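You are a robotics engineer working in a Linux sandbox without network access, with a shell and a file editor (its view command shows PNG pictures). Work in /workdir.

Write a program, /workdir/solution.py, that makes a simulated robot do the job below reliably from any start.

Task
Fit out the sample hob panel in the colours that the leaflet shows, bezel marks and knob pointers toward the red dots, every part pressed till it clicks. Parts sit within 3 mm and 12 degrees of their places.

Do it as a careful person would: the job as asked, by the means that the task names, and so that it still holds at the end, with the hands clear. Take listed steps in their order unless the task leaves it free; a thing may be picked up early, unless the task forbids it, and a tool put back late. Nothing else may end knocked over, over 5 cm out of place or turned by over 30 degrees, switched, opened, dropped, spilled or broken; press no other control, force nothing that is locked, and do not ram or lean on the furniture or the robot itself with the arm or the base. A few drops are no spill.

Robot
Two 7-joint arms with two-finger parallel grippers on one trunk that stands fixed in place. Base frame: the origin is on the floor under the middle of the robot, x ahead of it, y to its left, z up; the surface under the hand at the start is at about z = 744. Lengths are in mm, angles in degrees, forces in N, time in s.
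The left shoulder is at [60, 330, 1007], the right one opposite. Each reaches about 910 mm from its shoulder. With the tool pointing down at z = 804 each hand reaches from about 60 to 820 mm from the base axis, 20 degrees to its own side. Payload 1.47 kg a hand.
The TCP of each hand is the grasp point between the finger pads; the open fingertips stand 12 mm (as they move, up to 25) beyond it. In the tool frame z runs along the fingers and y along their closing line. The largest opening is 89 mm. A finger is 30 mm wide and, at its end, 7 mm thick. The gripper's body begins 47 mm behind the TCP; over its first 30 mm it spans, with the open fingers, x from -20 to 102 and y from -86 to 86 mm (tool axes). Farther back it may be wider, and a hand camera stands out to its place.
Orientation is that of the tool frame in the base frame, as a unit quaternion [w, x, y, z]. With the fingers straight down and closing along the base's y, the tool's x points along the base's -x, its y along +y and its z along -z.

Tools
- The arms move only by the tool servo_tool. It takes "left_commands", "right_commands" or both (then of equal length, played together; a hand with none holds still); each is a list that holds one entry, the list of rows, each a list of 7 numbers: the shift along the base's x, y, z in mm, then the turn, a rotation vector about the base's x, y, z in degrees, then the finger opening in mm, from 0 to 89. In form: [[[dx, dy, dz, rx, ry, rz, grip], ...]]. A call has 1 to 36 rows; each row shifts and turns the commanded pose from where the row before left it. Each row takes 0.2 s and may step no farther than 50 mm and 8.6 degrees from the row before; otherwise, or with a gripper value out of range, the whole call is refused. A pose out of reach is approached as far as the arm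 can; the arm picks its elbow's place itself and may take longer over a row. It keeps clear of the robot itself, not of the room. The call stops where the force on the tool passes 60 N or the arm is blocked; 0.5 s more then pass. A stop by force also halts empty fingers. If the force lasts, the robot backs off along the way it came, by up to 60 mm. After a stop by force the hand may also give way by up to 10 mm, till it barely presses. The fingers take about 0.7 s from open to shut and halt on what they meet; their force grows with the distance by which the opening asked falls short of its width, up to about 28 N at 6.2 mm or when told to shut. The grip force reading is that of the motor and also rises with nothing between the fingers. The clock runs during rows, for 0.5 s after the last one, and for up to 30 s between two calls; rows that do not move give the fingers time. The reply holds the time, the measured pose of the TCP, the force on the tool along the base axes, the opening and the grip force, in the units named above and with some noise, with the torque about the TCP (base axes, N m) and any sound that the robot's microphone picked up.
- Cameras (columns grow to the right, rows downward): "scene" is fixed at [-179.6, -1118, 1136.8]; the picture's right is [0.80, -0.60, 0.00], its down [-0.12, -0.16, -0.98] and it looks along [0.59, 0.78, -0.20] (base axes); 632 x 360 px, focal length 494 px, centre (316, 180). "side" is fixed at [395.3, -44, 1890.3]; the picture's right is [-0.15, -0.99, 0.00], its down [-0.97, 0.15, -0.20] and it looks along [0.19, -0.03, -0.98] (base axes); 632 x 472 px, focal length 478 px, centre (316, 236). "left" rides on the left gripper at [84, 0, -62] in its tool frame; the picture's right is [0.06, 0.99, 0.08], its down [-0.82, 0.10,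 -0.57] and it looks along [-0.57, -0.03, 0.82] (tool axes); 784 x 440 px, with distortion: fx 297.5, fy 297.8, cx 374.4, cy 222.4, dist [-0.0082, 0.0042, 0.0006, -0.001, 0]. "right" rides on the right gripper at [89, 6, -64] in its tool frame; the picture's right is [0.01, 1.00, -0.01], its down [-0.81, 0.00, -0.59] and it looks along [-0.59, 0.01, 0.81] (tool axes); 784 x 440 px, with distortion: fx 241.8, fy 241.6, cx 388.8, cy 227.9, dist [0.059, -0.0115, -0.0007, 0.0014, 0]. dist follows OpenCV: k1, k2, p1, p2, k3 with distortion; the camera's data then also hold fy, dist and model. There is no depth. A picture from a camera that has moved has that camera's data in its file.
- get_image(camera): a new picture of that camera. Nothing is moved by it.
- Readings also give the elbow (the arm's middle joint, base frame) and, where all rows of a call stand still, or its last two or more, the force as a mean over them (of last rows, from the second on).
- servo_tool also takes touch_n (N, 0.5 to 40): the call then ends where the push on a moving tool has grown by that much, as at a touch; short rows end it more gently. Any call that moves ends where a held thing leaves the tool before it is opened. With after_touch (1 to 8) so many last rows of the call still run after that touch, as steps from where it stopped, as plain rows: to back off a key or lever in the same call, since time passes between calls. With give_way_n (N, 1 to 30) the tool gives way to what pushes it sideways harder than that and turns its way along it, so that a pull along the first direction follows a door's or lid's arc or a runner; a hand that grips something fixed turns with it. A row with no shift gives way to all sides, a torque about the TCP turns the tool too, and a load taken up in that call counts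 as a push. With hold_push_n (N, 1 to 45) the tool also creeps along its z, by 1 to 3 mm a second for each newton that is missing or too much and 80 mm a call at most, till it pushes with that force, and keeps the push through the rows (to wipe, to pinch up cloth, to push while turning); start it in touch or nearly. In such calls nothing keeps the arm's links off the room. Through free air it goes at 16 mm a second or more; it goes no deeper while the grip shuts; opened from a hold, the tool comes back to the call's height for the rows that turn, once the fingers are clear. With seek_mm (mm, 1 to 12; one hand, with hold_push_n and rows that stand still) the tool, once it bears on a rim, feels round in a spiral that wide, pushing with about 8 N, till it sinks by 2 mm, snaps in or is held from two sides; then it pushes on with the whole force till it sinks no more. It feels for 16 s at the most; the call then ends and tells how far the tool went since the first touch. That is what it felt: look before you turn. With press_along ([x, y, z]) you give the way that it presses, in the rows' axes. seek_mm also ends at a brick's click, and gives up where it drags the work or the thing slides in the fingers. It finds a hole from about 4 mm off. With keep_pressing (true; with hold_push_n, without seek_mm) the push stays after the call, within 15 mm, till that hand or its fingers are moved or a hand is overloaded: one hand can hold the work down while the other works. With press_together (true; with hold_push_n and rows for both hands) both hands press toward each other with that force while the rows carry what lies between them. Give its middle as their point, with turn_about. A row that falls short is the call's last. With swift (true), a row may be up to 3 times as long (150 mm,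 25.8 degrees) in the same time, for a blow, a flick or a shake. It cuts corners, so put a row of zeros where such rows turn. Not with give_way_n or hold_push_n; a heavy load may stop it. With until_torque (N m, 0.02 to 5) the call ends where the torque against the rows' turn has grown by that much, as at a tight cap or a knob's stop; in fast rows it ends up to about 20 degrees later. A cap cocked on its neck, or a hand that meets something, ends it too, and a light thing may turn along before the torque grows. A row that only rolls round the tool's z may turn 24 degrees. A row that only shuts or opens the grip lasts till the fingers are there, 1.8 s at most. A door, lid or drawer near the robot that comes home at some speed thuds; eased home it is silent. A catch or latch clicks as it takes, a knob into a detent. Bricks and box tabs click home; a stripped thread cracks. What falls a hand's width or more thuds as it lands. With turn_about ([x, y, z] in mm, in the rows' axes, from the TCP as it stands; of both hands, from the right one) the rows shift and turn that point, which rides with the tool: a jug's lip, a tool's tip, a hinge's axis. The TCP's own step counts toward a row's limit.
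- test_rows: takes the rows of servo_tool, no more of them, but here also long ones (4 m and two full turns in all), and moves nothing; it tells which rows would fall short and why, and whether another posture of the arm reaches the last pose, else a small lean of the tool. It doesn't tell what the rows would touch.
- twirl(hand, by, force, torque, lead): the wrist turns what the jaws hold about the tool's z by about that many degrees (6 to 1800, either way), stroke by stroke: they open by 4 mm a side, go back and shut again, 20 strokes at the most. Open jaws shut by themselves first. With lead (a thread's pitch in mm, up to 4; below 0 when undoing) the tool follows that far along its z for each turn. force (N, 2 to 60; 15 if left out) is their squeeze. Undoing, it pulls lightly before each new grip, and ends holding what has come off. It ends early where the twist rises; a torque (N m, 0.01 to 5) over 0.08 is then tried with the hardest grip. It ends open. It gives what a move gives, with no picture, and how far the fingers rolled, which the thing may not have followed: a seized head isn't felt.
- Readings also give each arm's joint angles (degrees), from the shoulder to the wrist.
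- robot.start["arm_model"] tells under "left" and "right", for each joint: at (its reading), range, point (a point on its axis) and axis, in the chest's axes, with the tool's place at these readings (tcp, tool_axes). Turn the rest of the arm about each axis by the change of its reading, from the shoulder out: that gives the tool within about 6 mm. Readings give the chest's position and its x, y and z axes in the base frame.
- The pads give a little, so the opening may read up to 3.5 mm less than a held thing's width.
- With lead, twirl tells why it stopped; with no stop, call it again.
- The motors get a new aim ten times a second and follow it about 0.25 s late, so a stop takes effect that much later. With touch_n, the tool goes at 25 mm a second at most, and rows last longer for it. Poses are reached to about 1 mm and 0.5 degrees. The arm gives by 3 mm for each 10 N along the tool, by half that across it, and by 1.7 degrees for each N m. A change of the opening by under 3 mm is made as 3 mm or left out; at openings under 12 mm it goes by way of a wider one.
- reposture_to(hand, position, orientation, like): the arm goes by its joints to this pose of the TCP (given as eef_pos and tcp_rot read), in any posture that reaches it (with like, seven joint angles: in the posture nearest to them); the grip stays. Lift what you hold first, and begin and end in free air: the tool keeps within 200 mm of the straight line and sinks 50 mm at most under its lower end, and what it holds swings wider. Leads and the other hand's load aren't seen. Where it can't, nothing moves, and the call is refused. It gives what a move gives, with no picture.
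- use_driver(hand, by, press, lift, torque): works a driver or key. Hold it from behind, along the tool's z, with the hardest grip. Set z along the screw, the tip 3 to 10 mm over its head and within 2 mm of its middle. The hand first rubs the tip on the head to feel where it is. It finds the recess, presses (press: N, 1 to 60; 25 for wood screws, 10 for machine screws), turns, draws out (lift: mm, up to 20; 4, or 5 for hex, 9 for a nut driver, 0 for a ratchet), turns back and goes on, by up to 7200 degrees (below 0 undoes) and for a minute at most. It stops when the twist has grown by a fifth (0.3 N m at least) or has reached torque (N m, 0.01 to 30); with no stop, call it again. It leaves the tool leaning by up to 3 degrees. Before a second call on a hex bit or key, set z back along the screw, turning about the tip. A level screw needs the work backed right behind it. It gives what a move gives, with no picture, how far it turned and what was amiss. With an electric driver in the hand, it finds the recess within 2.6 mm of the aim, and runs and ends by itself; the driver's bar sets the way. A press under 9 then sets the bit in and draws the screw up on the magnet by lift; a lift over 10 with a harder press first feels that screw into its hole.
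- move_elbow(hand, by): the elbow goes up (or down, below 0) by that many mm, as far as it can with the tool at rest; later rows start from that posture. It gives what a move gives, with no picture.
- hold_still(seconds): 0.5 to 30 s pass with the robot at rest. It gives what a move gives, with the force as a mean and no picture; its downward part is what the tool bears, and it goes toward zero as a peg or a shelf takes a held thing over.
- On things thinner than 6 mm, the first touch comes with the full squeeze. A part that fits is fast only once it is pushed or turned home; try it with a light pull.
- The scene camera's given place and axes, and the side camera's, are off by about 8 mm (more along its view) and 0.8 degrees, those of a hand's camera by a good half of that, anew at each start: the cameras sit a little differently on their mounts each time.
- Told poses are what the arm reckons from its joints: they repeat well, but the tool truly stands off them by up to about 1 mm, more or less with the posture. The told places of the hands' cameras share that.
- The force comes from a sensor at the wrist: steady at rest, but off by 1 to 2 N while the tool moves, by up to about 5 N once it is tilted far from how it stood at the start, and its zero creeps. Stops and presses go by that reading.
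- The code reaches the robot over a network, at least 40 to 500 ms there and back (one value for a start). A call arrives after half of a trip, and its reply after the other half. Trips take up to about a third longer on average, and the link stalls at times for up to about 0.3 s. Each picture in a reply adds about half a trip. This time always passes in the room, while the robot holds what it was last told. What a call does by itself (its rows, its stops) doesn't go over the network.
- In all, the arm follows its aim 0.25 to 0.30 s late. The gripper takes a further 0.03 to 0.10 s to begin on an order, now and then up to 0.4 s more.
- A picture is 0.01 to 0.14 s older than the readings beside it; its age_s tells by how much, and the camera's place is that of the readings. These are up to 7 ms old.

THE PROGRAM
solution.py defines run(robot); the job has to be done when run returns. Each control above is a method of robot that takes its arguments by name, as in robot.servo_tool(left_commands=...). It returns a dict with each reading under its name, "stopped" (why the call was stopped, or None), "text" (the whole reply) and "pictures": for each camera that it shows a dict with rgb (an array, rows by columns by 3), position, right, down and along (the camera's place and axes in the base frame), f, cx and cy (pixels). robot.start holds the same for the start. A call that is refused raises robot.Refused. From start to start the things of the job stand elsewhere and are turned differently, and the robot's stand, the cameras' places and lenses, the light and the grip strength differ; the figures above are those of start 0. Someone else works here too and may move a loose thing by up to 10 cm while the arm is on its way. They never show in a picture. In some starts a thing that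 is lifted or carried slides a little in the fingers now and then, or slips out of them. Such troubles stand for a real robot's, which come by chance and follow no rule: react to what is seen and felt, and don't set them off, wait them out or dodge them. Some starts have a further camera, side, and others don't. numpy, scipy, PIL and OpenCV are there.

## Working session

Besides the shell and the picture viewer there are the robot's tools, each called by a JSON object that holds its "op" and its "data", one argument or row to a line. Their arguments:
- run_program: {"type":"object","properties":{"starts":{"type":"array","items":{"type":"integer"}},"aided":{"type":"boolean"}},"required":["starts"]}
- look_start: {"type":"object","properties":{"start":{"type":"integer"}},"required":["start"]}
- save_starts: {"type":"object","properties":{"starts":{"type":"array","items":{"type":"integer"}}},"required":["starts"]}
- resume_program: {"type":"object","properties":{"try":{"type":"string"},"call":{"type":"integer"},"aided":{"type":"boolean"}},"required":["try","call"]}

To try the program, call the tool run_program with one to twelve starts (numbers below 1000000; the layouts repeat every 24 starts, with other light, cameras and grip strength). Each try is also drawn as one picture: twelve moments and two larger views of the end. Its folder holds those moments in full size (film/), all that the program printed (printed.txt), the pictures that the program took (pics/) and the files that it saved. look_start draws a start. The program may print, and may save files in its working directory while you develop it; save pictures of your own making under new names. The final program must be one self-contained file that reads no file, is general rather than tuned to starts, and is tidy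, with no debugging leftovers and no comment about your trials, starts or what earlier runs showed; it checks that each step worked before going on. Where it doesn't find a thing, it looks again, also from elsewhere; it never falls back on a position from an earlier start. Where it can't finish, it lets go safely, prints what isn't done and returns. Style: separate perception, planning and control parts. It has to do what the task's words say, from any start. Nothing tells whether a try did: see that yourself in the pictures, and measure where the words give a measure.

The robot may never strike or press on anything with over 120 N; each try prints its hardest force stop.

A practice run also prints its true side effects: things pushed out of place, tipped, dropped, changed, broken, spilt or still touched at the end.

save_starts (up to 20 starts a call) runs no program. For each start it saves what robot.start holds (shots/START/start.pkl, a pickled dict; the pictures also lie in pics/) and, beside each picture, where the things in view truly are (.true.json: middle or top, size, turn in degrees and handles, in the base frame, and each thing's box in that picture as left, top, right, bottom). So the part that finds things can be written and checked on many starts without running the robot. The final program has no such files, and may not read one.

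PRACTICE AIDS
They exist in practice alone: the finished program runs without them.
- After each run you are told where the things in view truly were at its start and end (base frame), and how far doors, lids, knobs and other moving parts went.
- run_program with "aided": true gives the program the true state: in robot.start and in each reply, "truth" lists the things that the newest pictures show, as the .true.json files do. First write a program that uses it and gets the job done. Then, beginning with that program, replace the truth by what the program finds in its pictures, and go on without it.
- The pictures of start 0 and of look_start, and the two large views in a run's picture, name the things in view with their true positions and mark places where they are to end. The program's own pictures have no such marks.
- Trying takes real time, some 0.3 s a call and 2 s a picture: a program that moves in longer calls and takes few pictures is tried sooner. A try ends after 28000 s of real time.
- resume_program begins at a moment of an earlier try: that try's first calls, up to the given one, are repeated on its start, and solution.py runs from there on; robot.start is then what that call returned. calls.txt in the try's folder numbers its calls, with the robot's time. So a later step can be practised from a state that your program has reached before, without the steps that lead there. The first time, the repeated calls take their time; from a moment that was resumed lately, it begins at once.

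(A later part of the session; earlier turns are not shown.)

View /workdir/view/side0.png

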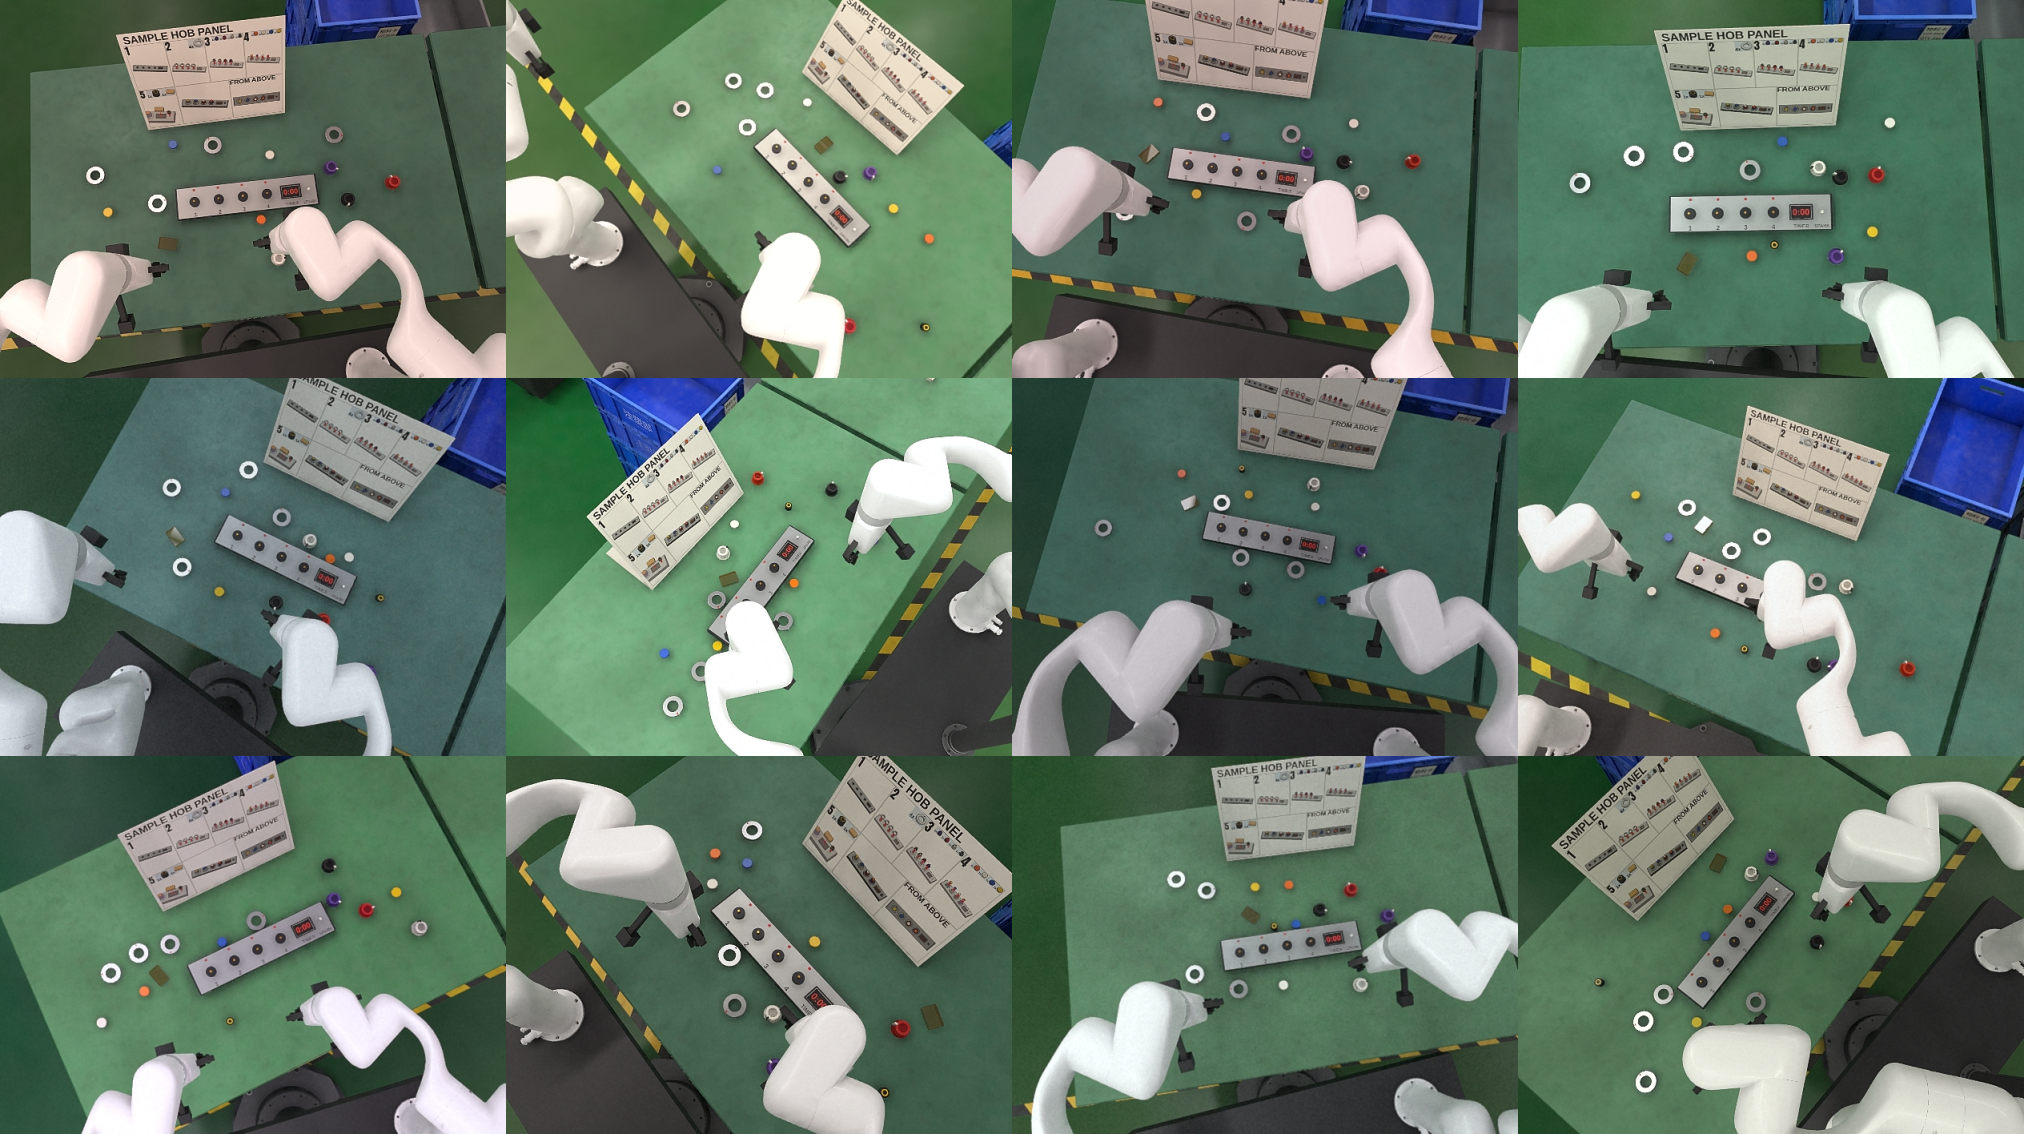

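```bash
cd /workdir; cat > dev/base.py <<'E'
import numpy as np, pickle, time
from scipy.spatial.transform import Rotation as Rot

def quat_R(q):
    return Rot.from_quat([q[1], q[2], q[3], q[0]]).as_matrix()
DOWN = np.diag([-1., 1., -1.])
def Rz(a): return Rot.from_euler('z', a, degrees=True).as_matrix()
def Ry(a): return Rot.from_euler('y', a, degrees=True).as_matrix()
def toolR(yaw, lean=0): return Rz(yaw) @ Ry(-lean) @ DOWN
LOG = []
class Hand:
    def __init__(s, robot, name):
        s.robot, s.name = robot, name
        s.take(robot.start); s.grip = 89. if s.gap > 85 else s.gap
        s.cp, s.cR = s.p.copy(), s.R.copy()
    def take(s, r):
        s.r = r
        s.p = np.array(r[s.name + '_eef_pos']); s.R = quat_R(r[s.name + '_tcp_rot']); s.gap = r[s.name + '_finger_gap']
        s.F = np.array(r[s.name + '_contact_force']); s.q = r[s.name + '_joint angles']
    def rows(s, rows, **kw):
        t0 = time.time()
        r = s.robot.servo_tool(**{s.name + '_commands': [[[float(x) for x in w] for w in rows]]}, **kw)
        s.take(r)
        print(s.name, 't', r['t'], 'p', s.p, 'F', s.F, 'gap', s.gap, 'q', s.q, 'stop', r['stopped'], list(r['pictures']), 'real %.1f' % (time.time() - t0))
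        return r
    def move(s, p, R=None, grip=None, step=40, **kw):
        R = s.cR if R is None else R
        if grip is not None: s.grip = grip
        d = np.array(p, float) - s.cp; w = Rot.from_matrix(R @ s.cR.T).as_rotvec(degrees=True)
        n = int(max(1, np.ceil(np.linalg.norm(d) / step), np.ceil(np.linalg.norm(w) / 8)))
        r = s.rows([[*(d / n), *(w / n), s.grip]] * n, **kw)
        s.cp, s.cR = np.array(p, float), R
        if r['stopped']: s.cp, s.cR = s.p.copy(), s.R.copy()
        print('    err', (s.p - p).round(1), Rot.from_matrix(s.R @ R.T).as_rotvec(degrees=True).round(2))
        return r
    def look(s, tag=''):
        t0 = time.time()
        r = s.robot.get_image(camera=s.name)
        print('look', tag, [k for k in r], 'real %.1f' % (time.time() - t0))
        LOG.append(dict(tag=tag, hand=s.name, pic=r['pictures'][s.name], r={k: v for k, v in r.items() if k != 'pictures'}, p=s.p, R=s.R))
        pickle.dump(LOG[-1], open('log%03d.pkl' % len(LOG), 'wb'))
        return r
E
cat dev/base.py > solution.py; cat >> solution.py <<'E'
def run(robot):
    print(robot.start.get('truth'))
    L, R = Hand(robot, 'left'), Hand(robot, 'right')
    r = R.move([400, -400, 1000]); print(r['text']); print([k for k in r])
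    r = R.look('r0'); print(r['text'])
    L.move([680, 40, 1000], toolR(0, 45)); L.look('leaf1')
    L.move([800, 40, 1000], toolR(0, 50)); L.look('leaf2')
    L.move([850, -60, 1030], toolR(0, 50)); L.look('leaf3')
    L.move([830, -70, 920], toolR(0, 50)); L.look('leaf4')
    L.move([640, 20, 920], toolR(0, 0)); L.look('panel1')
    L.move([650, 60, 850], toolR(0, 0)); L.look('panel2')
    L.move([630, 202, 850], toolR(0, 0)); L.move([630, 202, 800]); L.look('bezel')
    L.move([505, 183, 800]); L.look('lens')
    L.move([625, 350, 800]); L.look('cap')
    L.move([450, 350, 1000])
    R.move([415, -131, 900]); R.move([415, -131, 820]); R.look('knobw')
    R.move([445, -295, 810]); R.look('key')
    R.move([560, -368, 820]); R.look('knobk')
    R.move([600, -200, 850]); R.look('timer')
    print(robot.test_rows(right_commands=[[[300, 0, 0, 0, 0, 0, 89]]]))
    print(robot.test_rows(right_commands=[[[0, 0, 0, 0, 0, 20, 89]] * 17]))
    print(robot.test_rows(right_commands=[[[0, 0, 0, 0, 0, -20, 89]] * 17]))
E
```

```text
(no output)
```

{"op": "run_program", "data": {
  "starts": [0],
  "aided": true
}}

```text
start 0: the program ran to its end; ended at 42 s after 34 calls; force stops 0; side effects: none; picture: runs/003_start0/film.png
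truly, at the start (base frame, mm): knob bezel middle [619.0, 202.0, 749.0], turned -166.0 degrees; knob bezel middle [754.0, -365.0, 749.0], turned 163.0 degrees; knob bezel middle [775.0, 14.0, 749.0], turned -65.0 degrees; knob bezel middle [732.0, 380.0, 749.0], turned 136.0 degrees; hob knob middle [546.0, -368.0, 758.0], turned 71.0 degrees; hob knob middle [404.0, -131.0, 758.0], turned 174.0 degrees; hob knob middle [577.0, -513.0, 758.0], turned -67.0 degrees; hob knob middle [650.0, -334.0, 758.0], turned 147.0 degrees; centre cap middle [613.0, 350.0, 751.0], turned -36.0 degrees; centre cap middle [795.0, 136.0, 751.0], turned -118.0 degrees; centre cap middle [718.0, -156.0, 751.0], turned -110.0 degrees; centre cap middle [524.0, -98.0, 751.0], turned 146.0 degrees; timer lens middle [494.0, 183.0, 752.0], turned -106.0 degrees; spark key middle [433.0, -295.0, 753.0], turned 142.0 degrees
truly, at the end (base frame, mm): knob bezel middle [619.0, 202.0, 749.0], turned -166.0 degrees; knob bezel middle [754.0, -365.0, 749.0], turned 163.0 degrees; knob bezel middle [775.0, 14.0, 749.0], turned -65.0 degrees; knob bezel middle [732.0, 380.0, 749.0], turned 136.0 degrees; hob knob middle [546.0, -368.0, 758.0], turned 71.0 degrees; hob knob middle [404.0, -131.0, 758.0], turned 174.0 degrees; hob knob middle [577.0, -513.0, 758.0], turned -67.0 degrees; hob knob middle [650.0, -334.0, 758.0], turned 147.0 degrees; centre cap middle [613.0, 350.0, 751.0], turned -36.0 degrees; centre cap middle [795.0, 136.0, 751.0], turned -118.0 degrees; centre cap middle [718.0, -156.0, 751.0], turned -110.0 degrees; centre cap middle [524.0, -98.0, 751.0], turned 146.0 degrees; timer lens middle [494.0, 183.0, 752.0], turned -106.0 degrees; spark key middle [433.0, -295.0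, 753.0], turned 142.0 degrees; leaflet middle [950.0, -10.0, 881.0], turned -91.0 degrees
name': 'spark key', 'centre': [433.0, -295.0, 753.0], 'size': [23.0, 23.0, 17.0], 'yaw': 142.0, 'tilt': 0, 'foot_top_z': [744.0, 762.0]}, {'name': 'leaflet', 'centre': [950.0, -10.0, 881.0], 'size': [432.0, 198.0, 273.0], 'yaw': -91.0, 'tilt': 0, 'foot_top_z': [744.0, 1017.0]}], 'pictures': {}}
{'stopped': None, 'text': 'every row is in reach', 'every row is in reach': '', 'truth': [{'name': 'knob bezel', 'centre': [619.0, 202.0, 749.0], 'size': [55.0, 55.0, 9.0], 'yaw': -166.0, 'tilt': 0, 'foot_top_z': [744.0, 754.0]}, {'name': 'knob bezel', 'centre': [754.0, -365.0, 749.0], 'size': [55.0, 55.0, 9.0], 'yaw': 163.0, 'tilt': 0, 'foot_top_z': [744.0, 754.0]}, {'name': 'knob bezel', 'centre': [775.0, 14.0, 749.0], 'size': [55.0, 55.0, 9.0], 'yaw': -65.0, 'tilt': 0, 'foot_top_z': [744.0, 754.0]}, {'name': 'knob bezel', 'centre': [732.0, 380.0, 749.0], 'size': [55.0, 55.0, 9.0], 'yaw': 136.0, 'tilt': 0, 'foot_top_z': [744.0, 754.0]}, {'name': 'hob knob', 'centre': [546.0, -368.0, 758.0], 'size': [42.0, 42.0, 27.0], 'yaw': 71.0, 'tilt': 0, 'foot_top_z': [744.0, 771.0]}, {'name': 'hob knob', 'centre': [404.0, -131.0, 758.0], 'size': [42.0, 42.0, 27.0], 'yaw': 174.0, 'tilt': 0, 'foot_top_z': [744.0, 771.0]}, {'name': 'hob knob', 'centre': [577.0, -513.0, 758.0], 'size': [42.0, 42.0, 27.0], 'yaw': -67.0, 'tilt': 0, 'foot_top_z': [744.0, 771.0]}, {'name': 'hob knob', 'centre': [650.0, -334.0, 758.0], 'size': [42.0, 42.0, 27.0], 'yaw': 147.0, 'tilt': 0, 'foot_top_z': [744.0, 771.0]}, {'name': 'centre cap', 'centre': [613.0, 350.0, 751.0], 'size': [27.0, 27.0, 13.0], 'yaw': -36.0, 'tilt': 0, 'foot_top_z': [744.0, 757.0]}, {'name': 'centre cap', 'centre': [795.0, 136.0, 751.0], 'size': [27.0, 27.0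, 13.0], 'yaw': -118.0, 'tilt': 0, 'foot_top_z': [744.0, 757.0]}, {'name': 'centre cap', 'centre': [718.0, -156.0, 751.0], 'size': [27.0, 27.0, 13.0], 'yaw': -110.0, 'tilt': 0, 'foot_top_z': [744.0, 757.0]}, {'name': 'centre cap', 'centre': [524.0, -98.0, 751.0], 'size': [27.0, 27.0, 13.0], 'yaw': 146.0, 'tilt': 0, 'foot_top_z': [744.0, 757.0]}, {'name': 'timer lens', 'centre': [494.0, 183.0, 752.0], 'size': [53.0, 35.0, 15.0], 'yaw': -106.0, 'tilt': 0, 'foot_top_z': [744.0, 760.0]}, {'name': 'spark key', 'centre': [433.0, -295.0, 753.0], 'size': [23.0, 23.0, 17.0], 'yaw': 142.0, 'tilt': 0, 'foot_top_z': [744.0, 762.0]}, {'name': 'leaflet', 'centre': [950.0, -10.0, 881.0], 'size': [432.0, 198.0, 273.0], 'yaw': -91.0, 'tilt': 0, 'foot_top_z': [744.0, 1017.0]}], 'pictures': {}}
```

```bash
cd /workdir; ls runs/003_start0 runs/003_start0/*/; sed -e "s/'truth': \[.*//" runs/003_start0/printed.txt | cut -c1-330 | tail -n +2; head -c 600 runs/003_start0/calls.txt
```

```text
runs/003_start0:
calls.txt
film
film.png
log001.pkl
log002.pkl
log003.pkl
log004.pkl
log005.pkl
log006.pkl
log007.pkl
log008.pkl
log009.pkl
log010.pkl
log011.pkl
log012.pkl
log013.pkl
log014.pkl
pics
printed.txt
solution.py

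runs/003_start0/film/:
00_0s.png
01_5s.png
02_5s.png
03_12s.png
04_18s.png
05_18s.png
06_24s.png
07_24s.png
08_30s.png
09_39s.png
10_39s.png
11_42s.png

runs/003_start0/pics/:
000_left.json
000_left.png
000_right.json
000_right.png
000_scene.json
000_scene.png
000_side.json
000_side.png
002_right.json
002_right.png
005_left.json
005_left.png
007_left.json
007_left.png
009_left.json
009_left.png
012_left.json
012_left.png
014_left.json
014_left.png
016_left.json
016_left.png
020_left.json
020_left.png
022_left.json
022_left.png
025_left.json
025_left.png
030_right.json
030_right.png
032_right.json
032_right.png
035_right.json
035_right.png
037_right.json
037_right.png
right t 2.1 p [ 399.2 -400.1  999.4] F [ 0.   0.1 -0.1] gap 88.8 q [47.2, -39.9, -46.7, 134.2, -28.4, 77.3, -165.2] stop None [] real 1.0
    err [-0.8 -0.1 -0.6] [0.23 0.   0.  ]
t: 2.1
left_eef_pos: [417.6, 199.9, 1053.8]
left_tcp_rot: [0.0, 0.0, 1.0, 0.0]
left_contact_force: [0.2, 0.0, 0.1]
left_wrist_torque: [0.0, 0.04, 0.0]
left_finger_gap: 88.8
left_grip_force: 0.0
left_joint angles: [71.7, -27.3, -41.4, 121.3, -18.0, 80.3, -143.3]
left_elbow: [62.0, 435.0, 1285.1]
right_eef_pos: [399.2, -400.1, 999.4]
right_tcp_rot: [0.0, 0.0, 1.0, 0.002]
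right_contact_force: [0.0, 0.1, -0.1]
right_wrist_torque: [-0.01, 0.01, 0.0]
right_finger_gap: 88.8
right_grip_force: 0.1
right_joint angles: [47.2, -39.9, -46.7, 134.2, -28.4, 77.3, -165.2]
right_elbow: [-21.1, -474.1, 1255.0]
right joints allow a turn about the tool's z of: [360.0, -60.0]
chest position: [0.0, 0.1, 1007.1]
chest axes: [[1.0, -0.0001, 0.0], [0.0001, 1.0, 0.0], [0.0, 0.0, 1.0]]
['stopped', 'text', 't', 'left_eef_pos', 'left_tcp_rot', 'left_contact_force', 'left_wrist_torque', 'left_finger_gap', 'left_grip_force', 'left_joint angles', 'left_elbow', 'right_eef_pos', 'right_tcp_rot', 'right_contact_force', 'right_wrist_torque', 'right_finger_gap', 'right_grip_force', 'right_joint angles', 'right_elbow', "
look r0 ['stopped', 'text', 'taken', 'truth', 'pictures'] real 0.7
taken
left t 5.4 p [679.5  40.9 999.7] F [-1.3  1.   0.8] gap 88.8 q [69.3, 25.6, -47.2, 106.0, -12.5, 16.3, -137.5] stop None [] real 1.5
    err [-0.5  0.9 -0.3] [ 0.19 -0.03 -0.17]
look leaf1 ['stopped', 'text', 'taken', 'truth', 'pictures'] real 0.9
left t 7.9 p [799.5  40.4 999.7] F [-1.1  1.   1.3] gap 88.8 q [46.3, 43.5, -32.4, 77.9, -5.2, 18.0, -144.9] stop None [] real 1.0
    err [-0.5  0.4 -0.3] [ 0.1  -0.16  0.05]
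look leaf2 ['stopped', 'text', 'taken', 'truth', 'pictures'] real 0.8
left t 9.7 p [ 837.   -35.6 1022.7] F [-0.6  0.8  1.4] gap 88.8 q [33.9, 71.7, -26.0, 18.5, -2.3, 47.8, -143.9] stop None [] real 0.8
    err [-13.   24.4  -7.3] [ 0.1  -0.16  0.05]
look leaf3 ['stopped', 'text', 'taken', 'truth', 'pictures'] real 0.6
left t 11.6 p [817.1 -45.9 913. ] F [-1.4  1.   1.4] gap 88.8 q [45.8, 64.2, -32.8, 55.0, -3.7, 23.5, -135.7] stop None [] real 0.8
    err [-12.9  24.1  -7. ] [ 0.16 -0.16  0.2 ]
look leaf4 ['stopped', 'text', 'taken', 'truth', 'pictures'] real 0.7
left t 14.1 p [627.4  44.1 913.6] F [0.  0.  0.2] gap 88.8 q [37.1, 35.9, -14.7, 76.8, 9.2, 68.1, -158.4] stop None [] real 1.1
    err [-12.6  24.1  -6.4] [-0.11 -0.34 -0.11]
look panel1 ['stopped', 'text', 'taken', 'truth', 'pictures'] real 0.6
left t 15.7 p [637.5  83.5 843.1] F [ 0.1 -0.5  0.2] gap 88.8 q [35.0, 38.6, -15.9, 84.6, 11.7, 58.1, -163.8] stop None [] real 0.7
    err [-12.5  23.5  -6.9] [-0.23 -0.23 -0.11]
look panel2 ['stopped', 'text', 'taken', 'truth', 'pictures'] real 0.8
left t 18.2 p [617.6 225.5 842.6] F [0.3 0.1 0.2] gap 88.8 q [25.5, 27.3, -17.0, 103.0, 10.0, 50.9, -176.0] stop None [] real 1.1
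    err [-12.4  23.5  -7.4] [-0.11 -0.23 -0.11]
left t 19.5 p [617.6 225.5 793.1] F [0.  0.1 0. ] gap 88.8 q [21.5, 31.7, -12.2, 104.6, 9.1, 44.5, -175.5] stop None [] real 0.7
    err [-12.4  23.5  -6.9] [-0.11 -0.23  0.  ]
look bezel ['stopped', 'text', 'taken', 'truth', 'pictures'] real 0.7
left t 22.0 p [493.8 207.2 792.5] F [0.2 0.1 0.2] gap 88.8 q [23.4, 13.4, -7.5, 132.8, 3.2, 33.7, -166.5] stop None [] real 1.0
    err [-11.2  24.2  -7.5] [-0.11 -0.23  0.  ]
look lens ['stopped', 'text', 'taken', 'truth', 'pictures'] real 0.7
left t 24.2 p [613.2 372.7 792.6] F [ 0.4 -0.5  0.2] gap 88.8 q [-21.9, 30.7, 19.1, 107.6, -13.7, 43.8, -175.5] stop None [] real 1.0
    err [-11.8  22.7  -7.4] [-0.23 -0.11 -0.11]
look cap ['stopped', 'text', 'taken', 'truth', 'pictures'] real 0.7
left t 26.9 p [438.4 373.3 992.8] F [ 0.3 -0.9 -0.2] gap 88.8 q [-121.4, 34.4, 126.0, 129.6, -28.3, 74.1, -161.8] stop None [] real 1.3
    err [-11.6  23.3  -7.2] [ 0.   -0.23 -0.11]
right t 29.9 p [ 415.2 -131.6  900.6] F [-0.1 -0.1  0.2] gap 88.8 q [68.0, -8.7, -38.1, 136.1, -6.9, 51.1, -145.4] stop None [] real 1.7
    err [ 0.2 -0.6  0.6] [0. 0. 0.]
right t 31.9 p [ 414.7 -130.9  820.1] F [ 0.1 -0.2  0.1] gap 88.8 q [67.8, 3.4, -38.3, 141.0, 3.6, 36.4, -153.3] stop None [] real 1.1
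    err [-0.3  0.1  0.1] [0. 0. 0.]
look knobw ['stopped', 'text', 'taken', 'truth', 'pictures'] real 0.7
right t 33.9 p [ 444.5 -294.8  810.4] F [ 0.4 -0.1  0.4] gap 88.8 q [52.9, 1.0, -47.6, 145.6, 1.5, 33.7, -175.9] stop None [] real 1.0
    err [-0.5  0.2  0.4] [0.11 0.11 0.  ]
look key ['stopped', 'text', 'taken', 'truth', 'pictures'] real 0.6
right t 38.5 p [ 560.5 -368.   819.3] F [-0.3  0.1 -0.1] gap 88.8 q [-55.7, 29.9, 54.8, 118.5, -32.9, 48.4, -161.5] stop None [] real 2.2
    err [ 0.5  0.  -0.7] [0.11 0.23 0.  ]
look knobk ['stopped', 'text', 'taken', 'truth', 'pictures'] real 0.8
right t 41.4 p [ 600.4 -201.1  849.8] F [-0.1 -0.2  0. ] gap 88.8 q [-31.5, 35.8, 53.1, 104.0, -33.6, 57.5, -144.7] stop None [] real 1.2
    err [ 0.4 -1.1 -0.2] [0. 0. 0.]
look timer ['stopped', 'text', 'taken', 'truth', 'pictures'] real 0.6
{'stopped': None, 'text': 'right hand would fall short: row 1 (row 1: the arm is stretched; short by 134.0 mm and 0.0 degrees; no clear posture reaches the last pose from here)', 'right hand would fall short': 'row 1 (row 1: the arm is stretched; short by 134.0 mm and 0.0 degrees; no clear posture reaches the last pose from here
{'stopped': None, 'text': 'right hand would fall short: row 3, 4, 5, 6, 7, 8, 9, 10, 11, 12 (row 3: joint 7 at its end (1 is at the shoulder); short by 0.0 mm and 9.0 degrees; another posture of the arm reaches the last pose)', 'right hand would fall short': 'row 3, 4, 5, 6, 7, 8, 9, 10, 11, 12 (row 3: joint 7 at its end (1 is a
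{'stopped': None, 'text': 'every row is in reach', 'every row is in reach': '', 
1 2.1 s servo_tool
2 2.2 s get_image
3 5.4 s servo_tool
4 5.7 s get_image
5 7.9 s servo_tool
6 8.1 s get_image
7 9.7 s servo_tool
8 9.9 s get_image
9 11.6 s servo_tool
10 11.8 s get_image
11 14.1 s servo_tool
12 14.3 s get_image
13 15.7 s servo_tool
14 15.8 s get_image
15 18.2 s servo_tool
16 19.5 s servo_tool
17 19.6 s get_image
18 22.0 s servo_tool
19 22.2 s get_image
20 24.2 s servo_tool
21 24.3 s get_image
22 26.9 s servo_tool
23 29.9 s servo_tool
24 31.9 s servo_tool
25 32.0 s get_image
26 33.9 s servo_tool
27 34.1 s get_image
28 38.5 s servo_tool
29 38.7 s get_image
30 41.4 s servo_tool
```

```bash
cd /workdir; cat > dev/mont.py <<'E'
import sys, cv2, numpy as np
# mont.py out cols scale rot180 files...
out, cols, sc, rot = sys.argv[1], int(sys.argv[2]), float(sys.argv[3]), int(sys.argv[4])
ims=[]
for f in sys.argv[5:]:
    box=None
    if ':' in f: f,b=f.split(':'); box=[int(x) for x in b.split(',')]
    i=cv2.imread(f)
    if box: i=i[box[1]:box[3],box[0]:box[2]]
    if rot: i=i[::-1,::-1]
    i=cv2.resize(i,None,fx=sc,fy=sc,interpolation=cv2.INTER_CUBIC if sc>1 else cv2.INTER_AREA)
    cv2.putText(i,f.split('/')[-1][:-4],(3,12),0,0.4,(0,255,255),1)
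    ims.append(i)
h=max(i.shape[0] for i in ims); w=max(i.shape[1] for i in ims)
ims=[cv2.copyMakeBorder(i,0,h-i.shape[0],0,w-i.shape[1],0) for i in ims]
while len(ims)%cols: ims.append(ims[0]*0)
cv2.imwrite(out,np.vstack([np.hstack(ims[r:r+cols]) for r in range(0,len(ims),cols)]))
E
P=runs/003_start0/pics; python3 dev/mont.py view/a.png 1 2 1 $P/007_left.png $P/012_left.png;  python3 dev/mont.py view/b.png 2 1.25 0 $P/016_left.png $P/020_left.png $P/022_left.png $P/025_left.png $P/030_right.png $P/032_right.png $P/035_right.png $P/037_right.png
```

```text
(no output)
```

View /workdir/view/a.png

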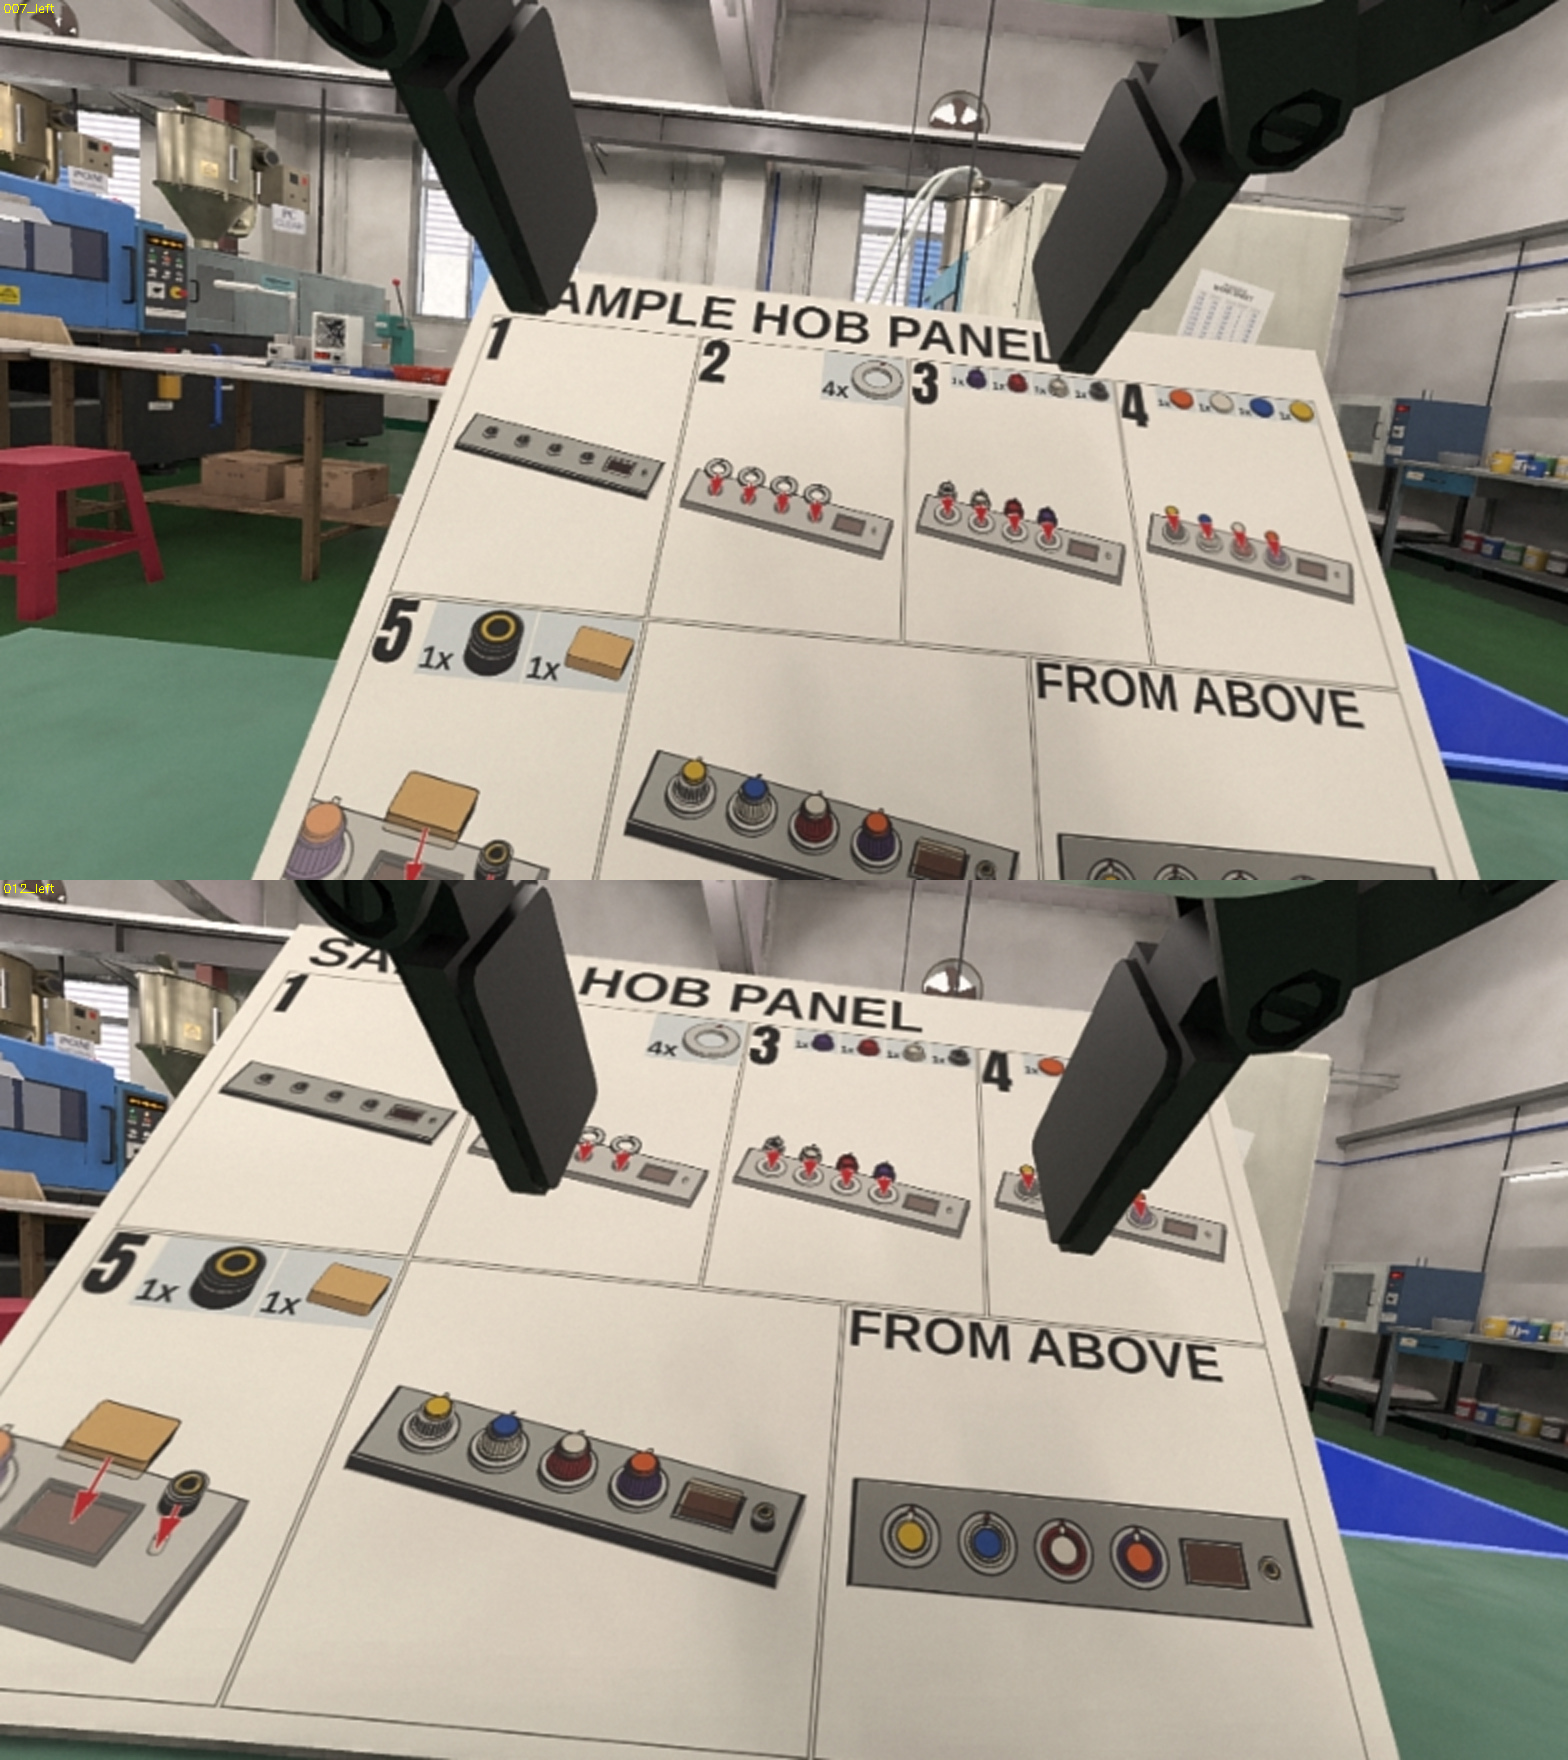

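View /workdir/view/b.png

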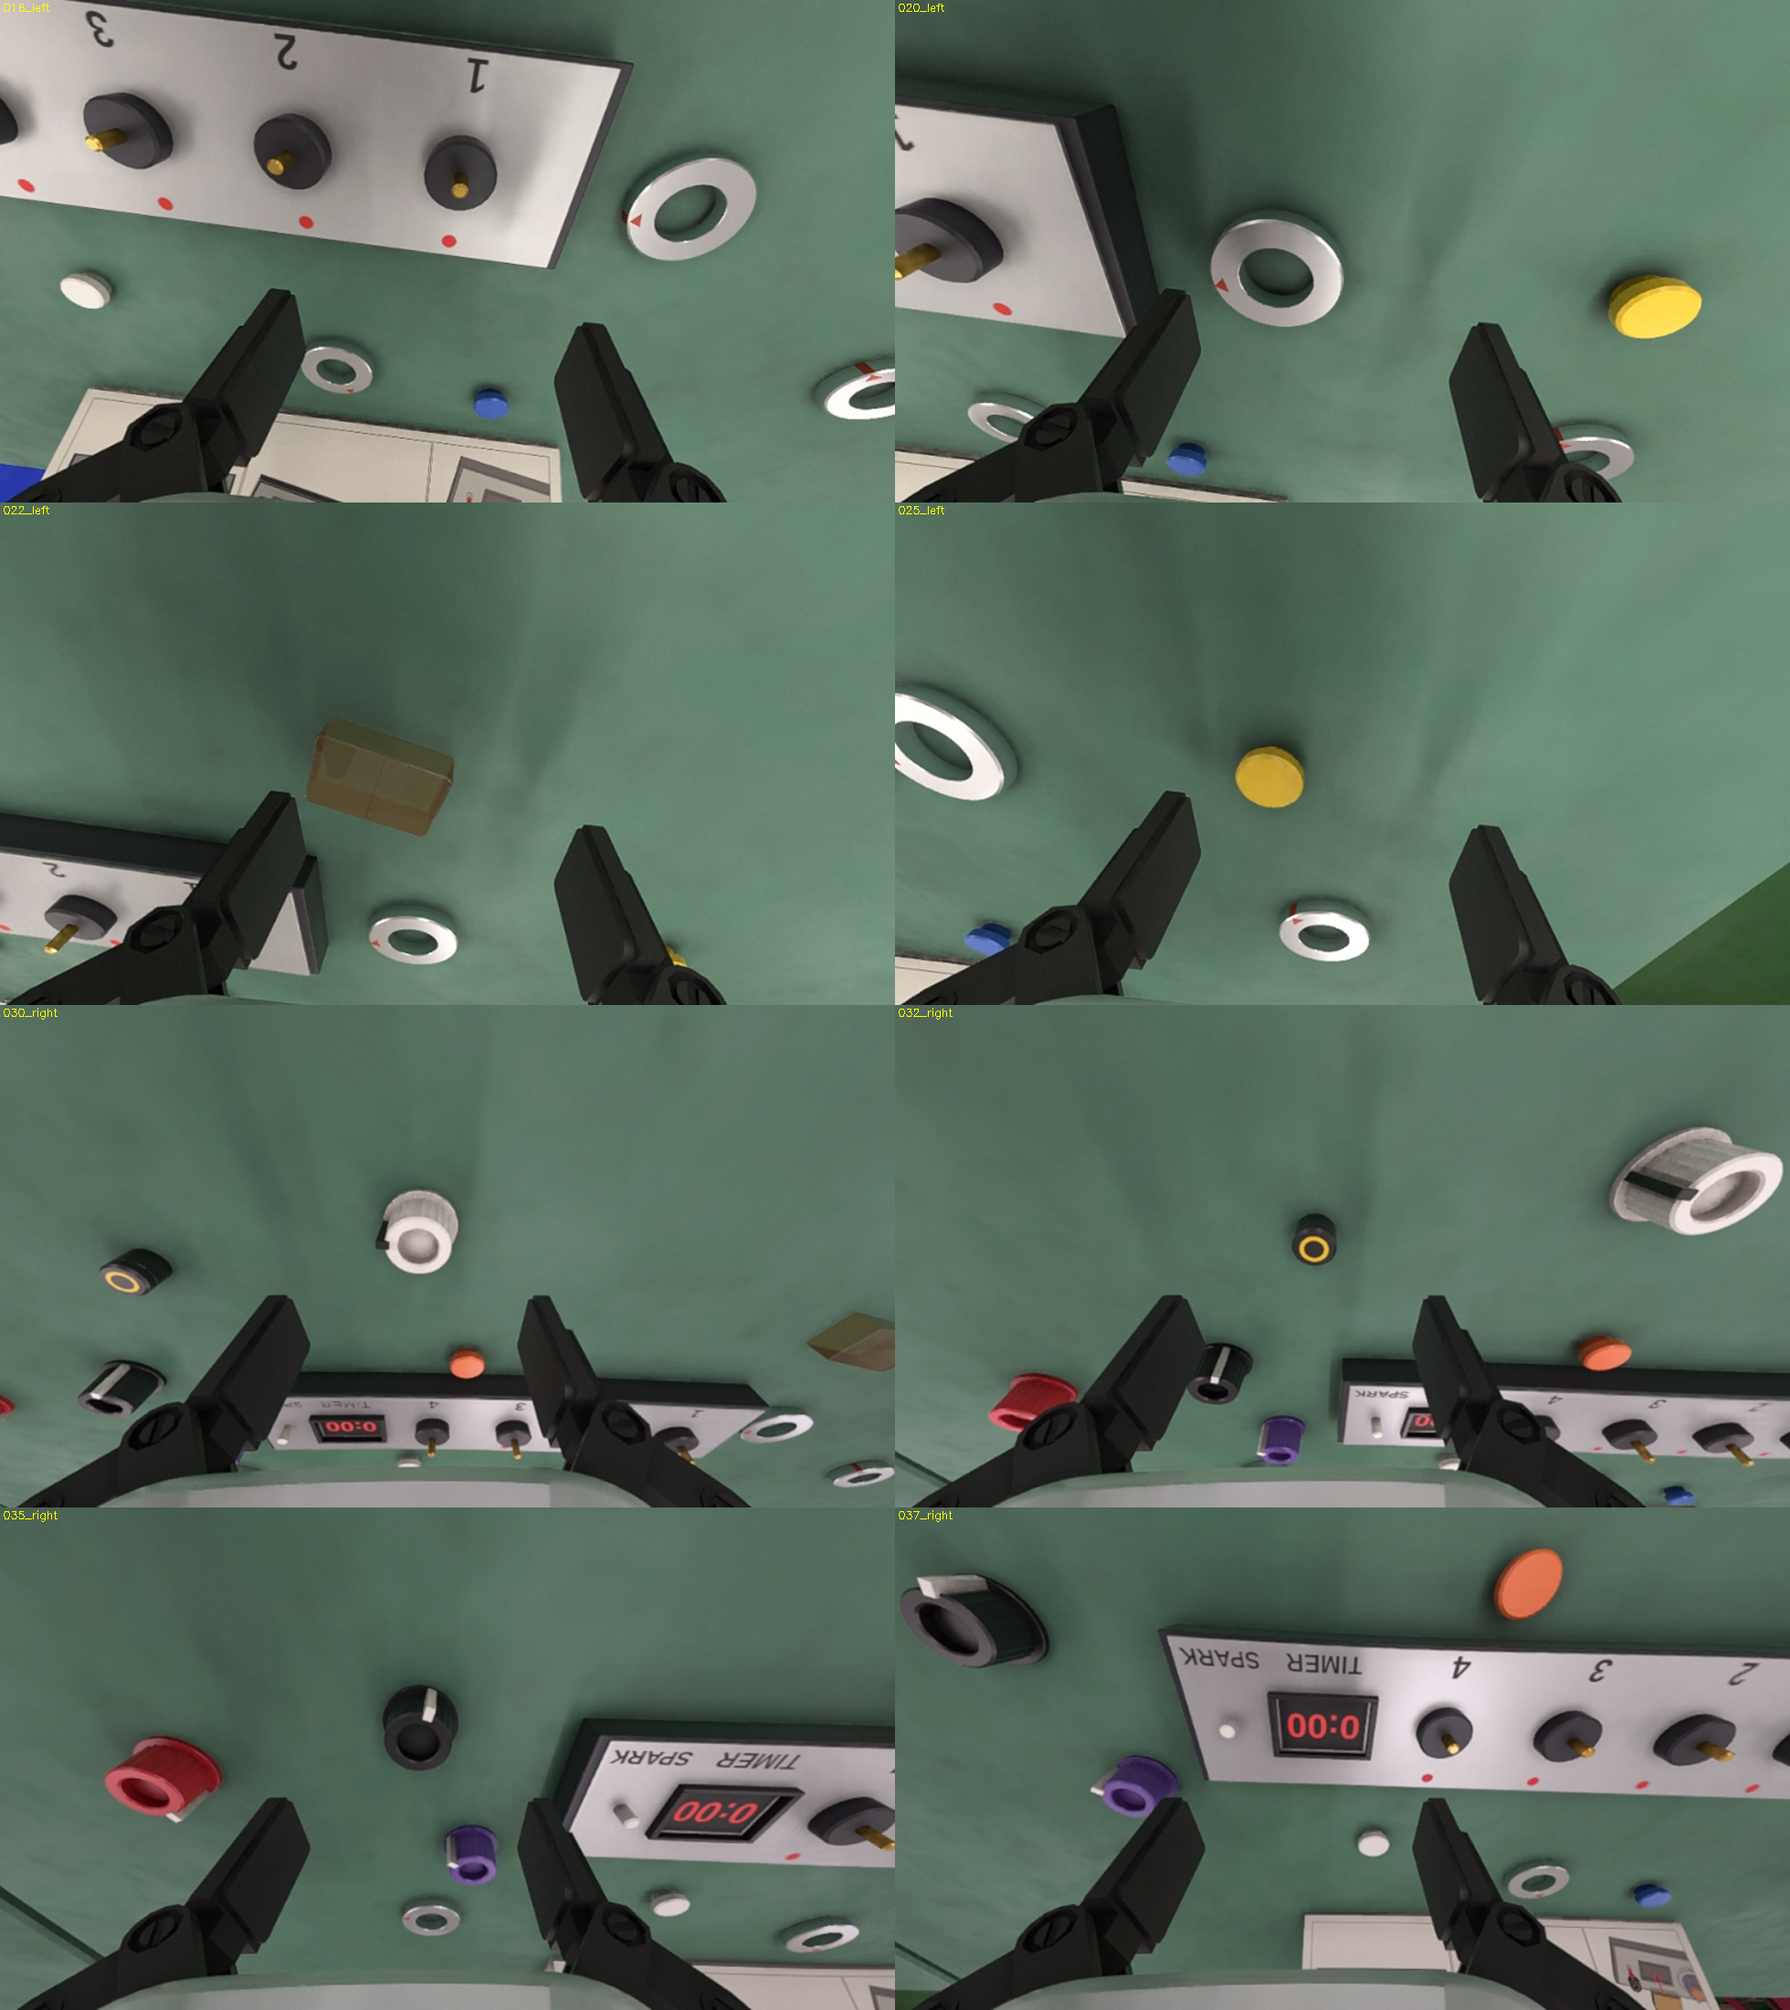

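```bash
cd /workdir; P=runs/003_start0/pics; python3 dev/mont.py view/a.png 1 3.6 1 $P/012_left.png:120,55,620,195; cat > dev/leafs.py <<'E'
import cv2, numpy as np
out=[]
for i in range(24):
    im=cv2.imread(f'shots/{i}/pics/000_side.png')
    ref=cv2.imread('shots/3/pics/000_side.png')
    s=cv2.SIFT_create()
    up=lambda a: cv2.resize(a,None,fx=2,fy=2,interpolation=cv2.INTER_CUBIC)
    a,b=up(ref),up(im)
    m=np.zeros(a.shape[:2],np.uint8); m[60:330,340:840]=255
    k1,d1=s.detectAndCompute(a,m); k2,d2=s.detectAndCompute(b,None)
    g=[x for x,y in cv2.BFMatcher().knnMatch(d1,d2,k=2) if x.distance<.8*y.distance]
    H,_=cv2.findHomography(np.float32([k1[x.queryIdx].pt for x in g]),np.float32([k2[x.trainIdx].pt for x in g]),cv2.RANSAC,3)
    A=np.array([[1/1.5,0,480],[0,1/1.5,240],[0,0,1]])
    w=cv2.warpPerspective(b,H@A,(480,100),flags=cv2.WARP_INVERSE_MAP|cv2.INTER_CUBIC)
    cv2.putText(w,str(i),(2,95),0,.5,(0,0,255),1); out.append(w)
cv2.imwrite('view/b.png',np.vstack([np.hstack(out[r:r+3]) for r in range(0,24,3)]))
E
python3 dev/leafs.py
```

```text
(no output)
```

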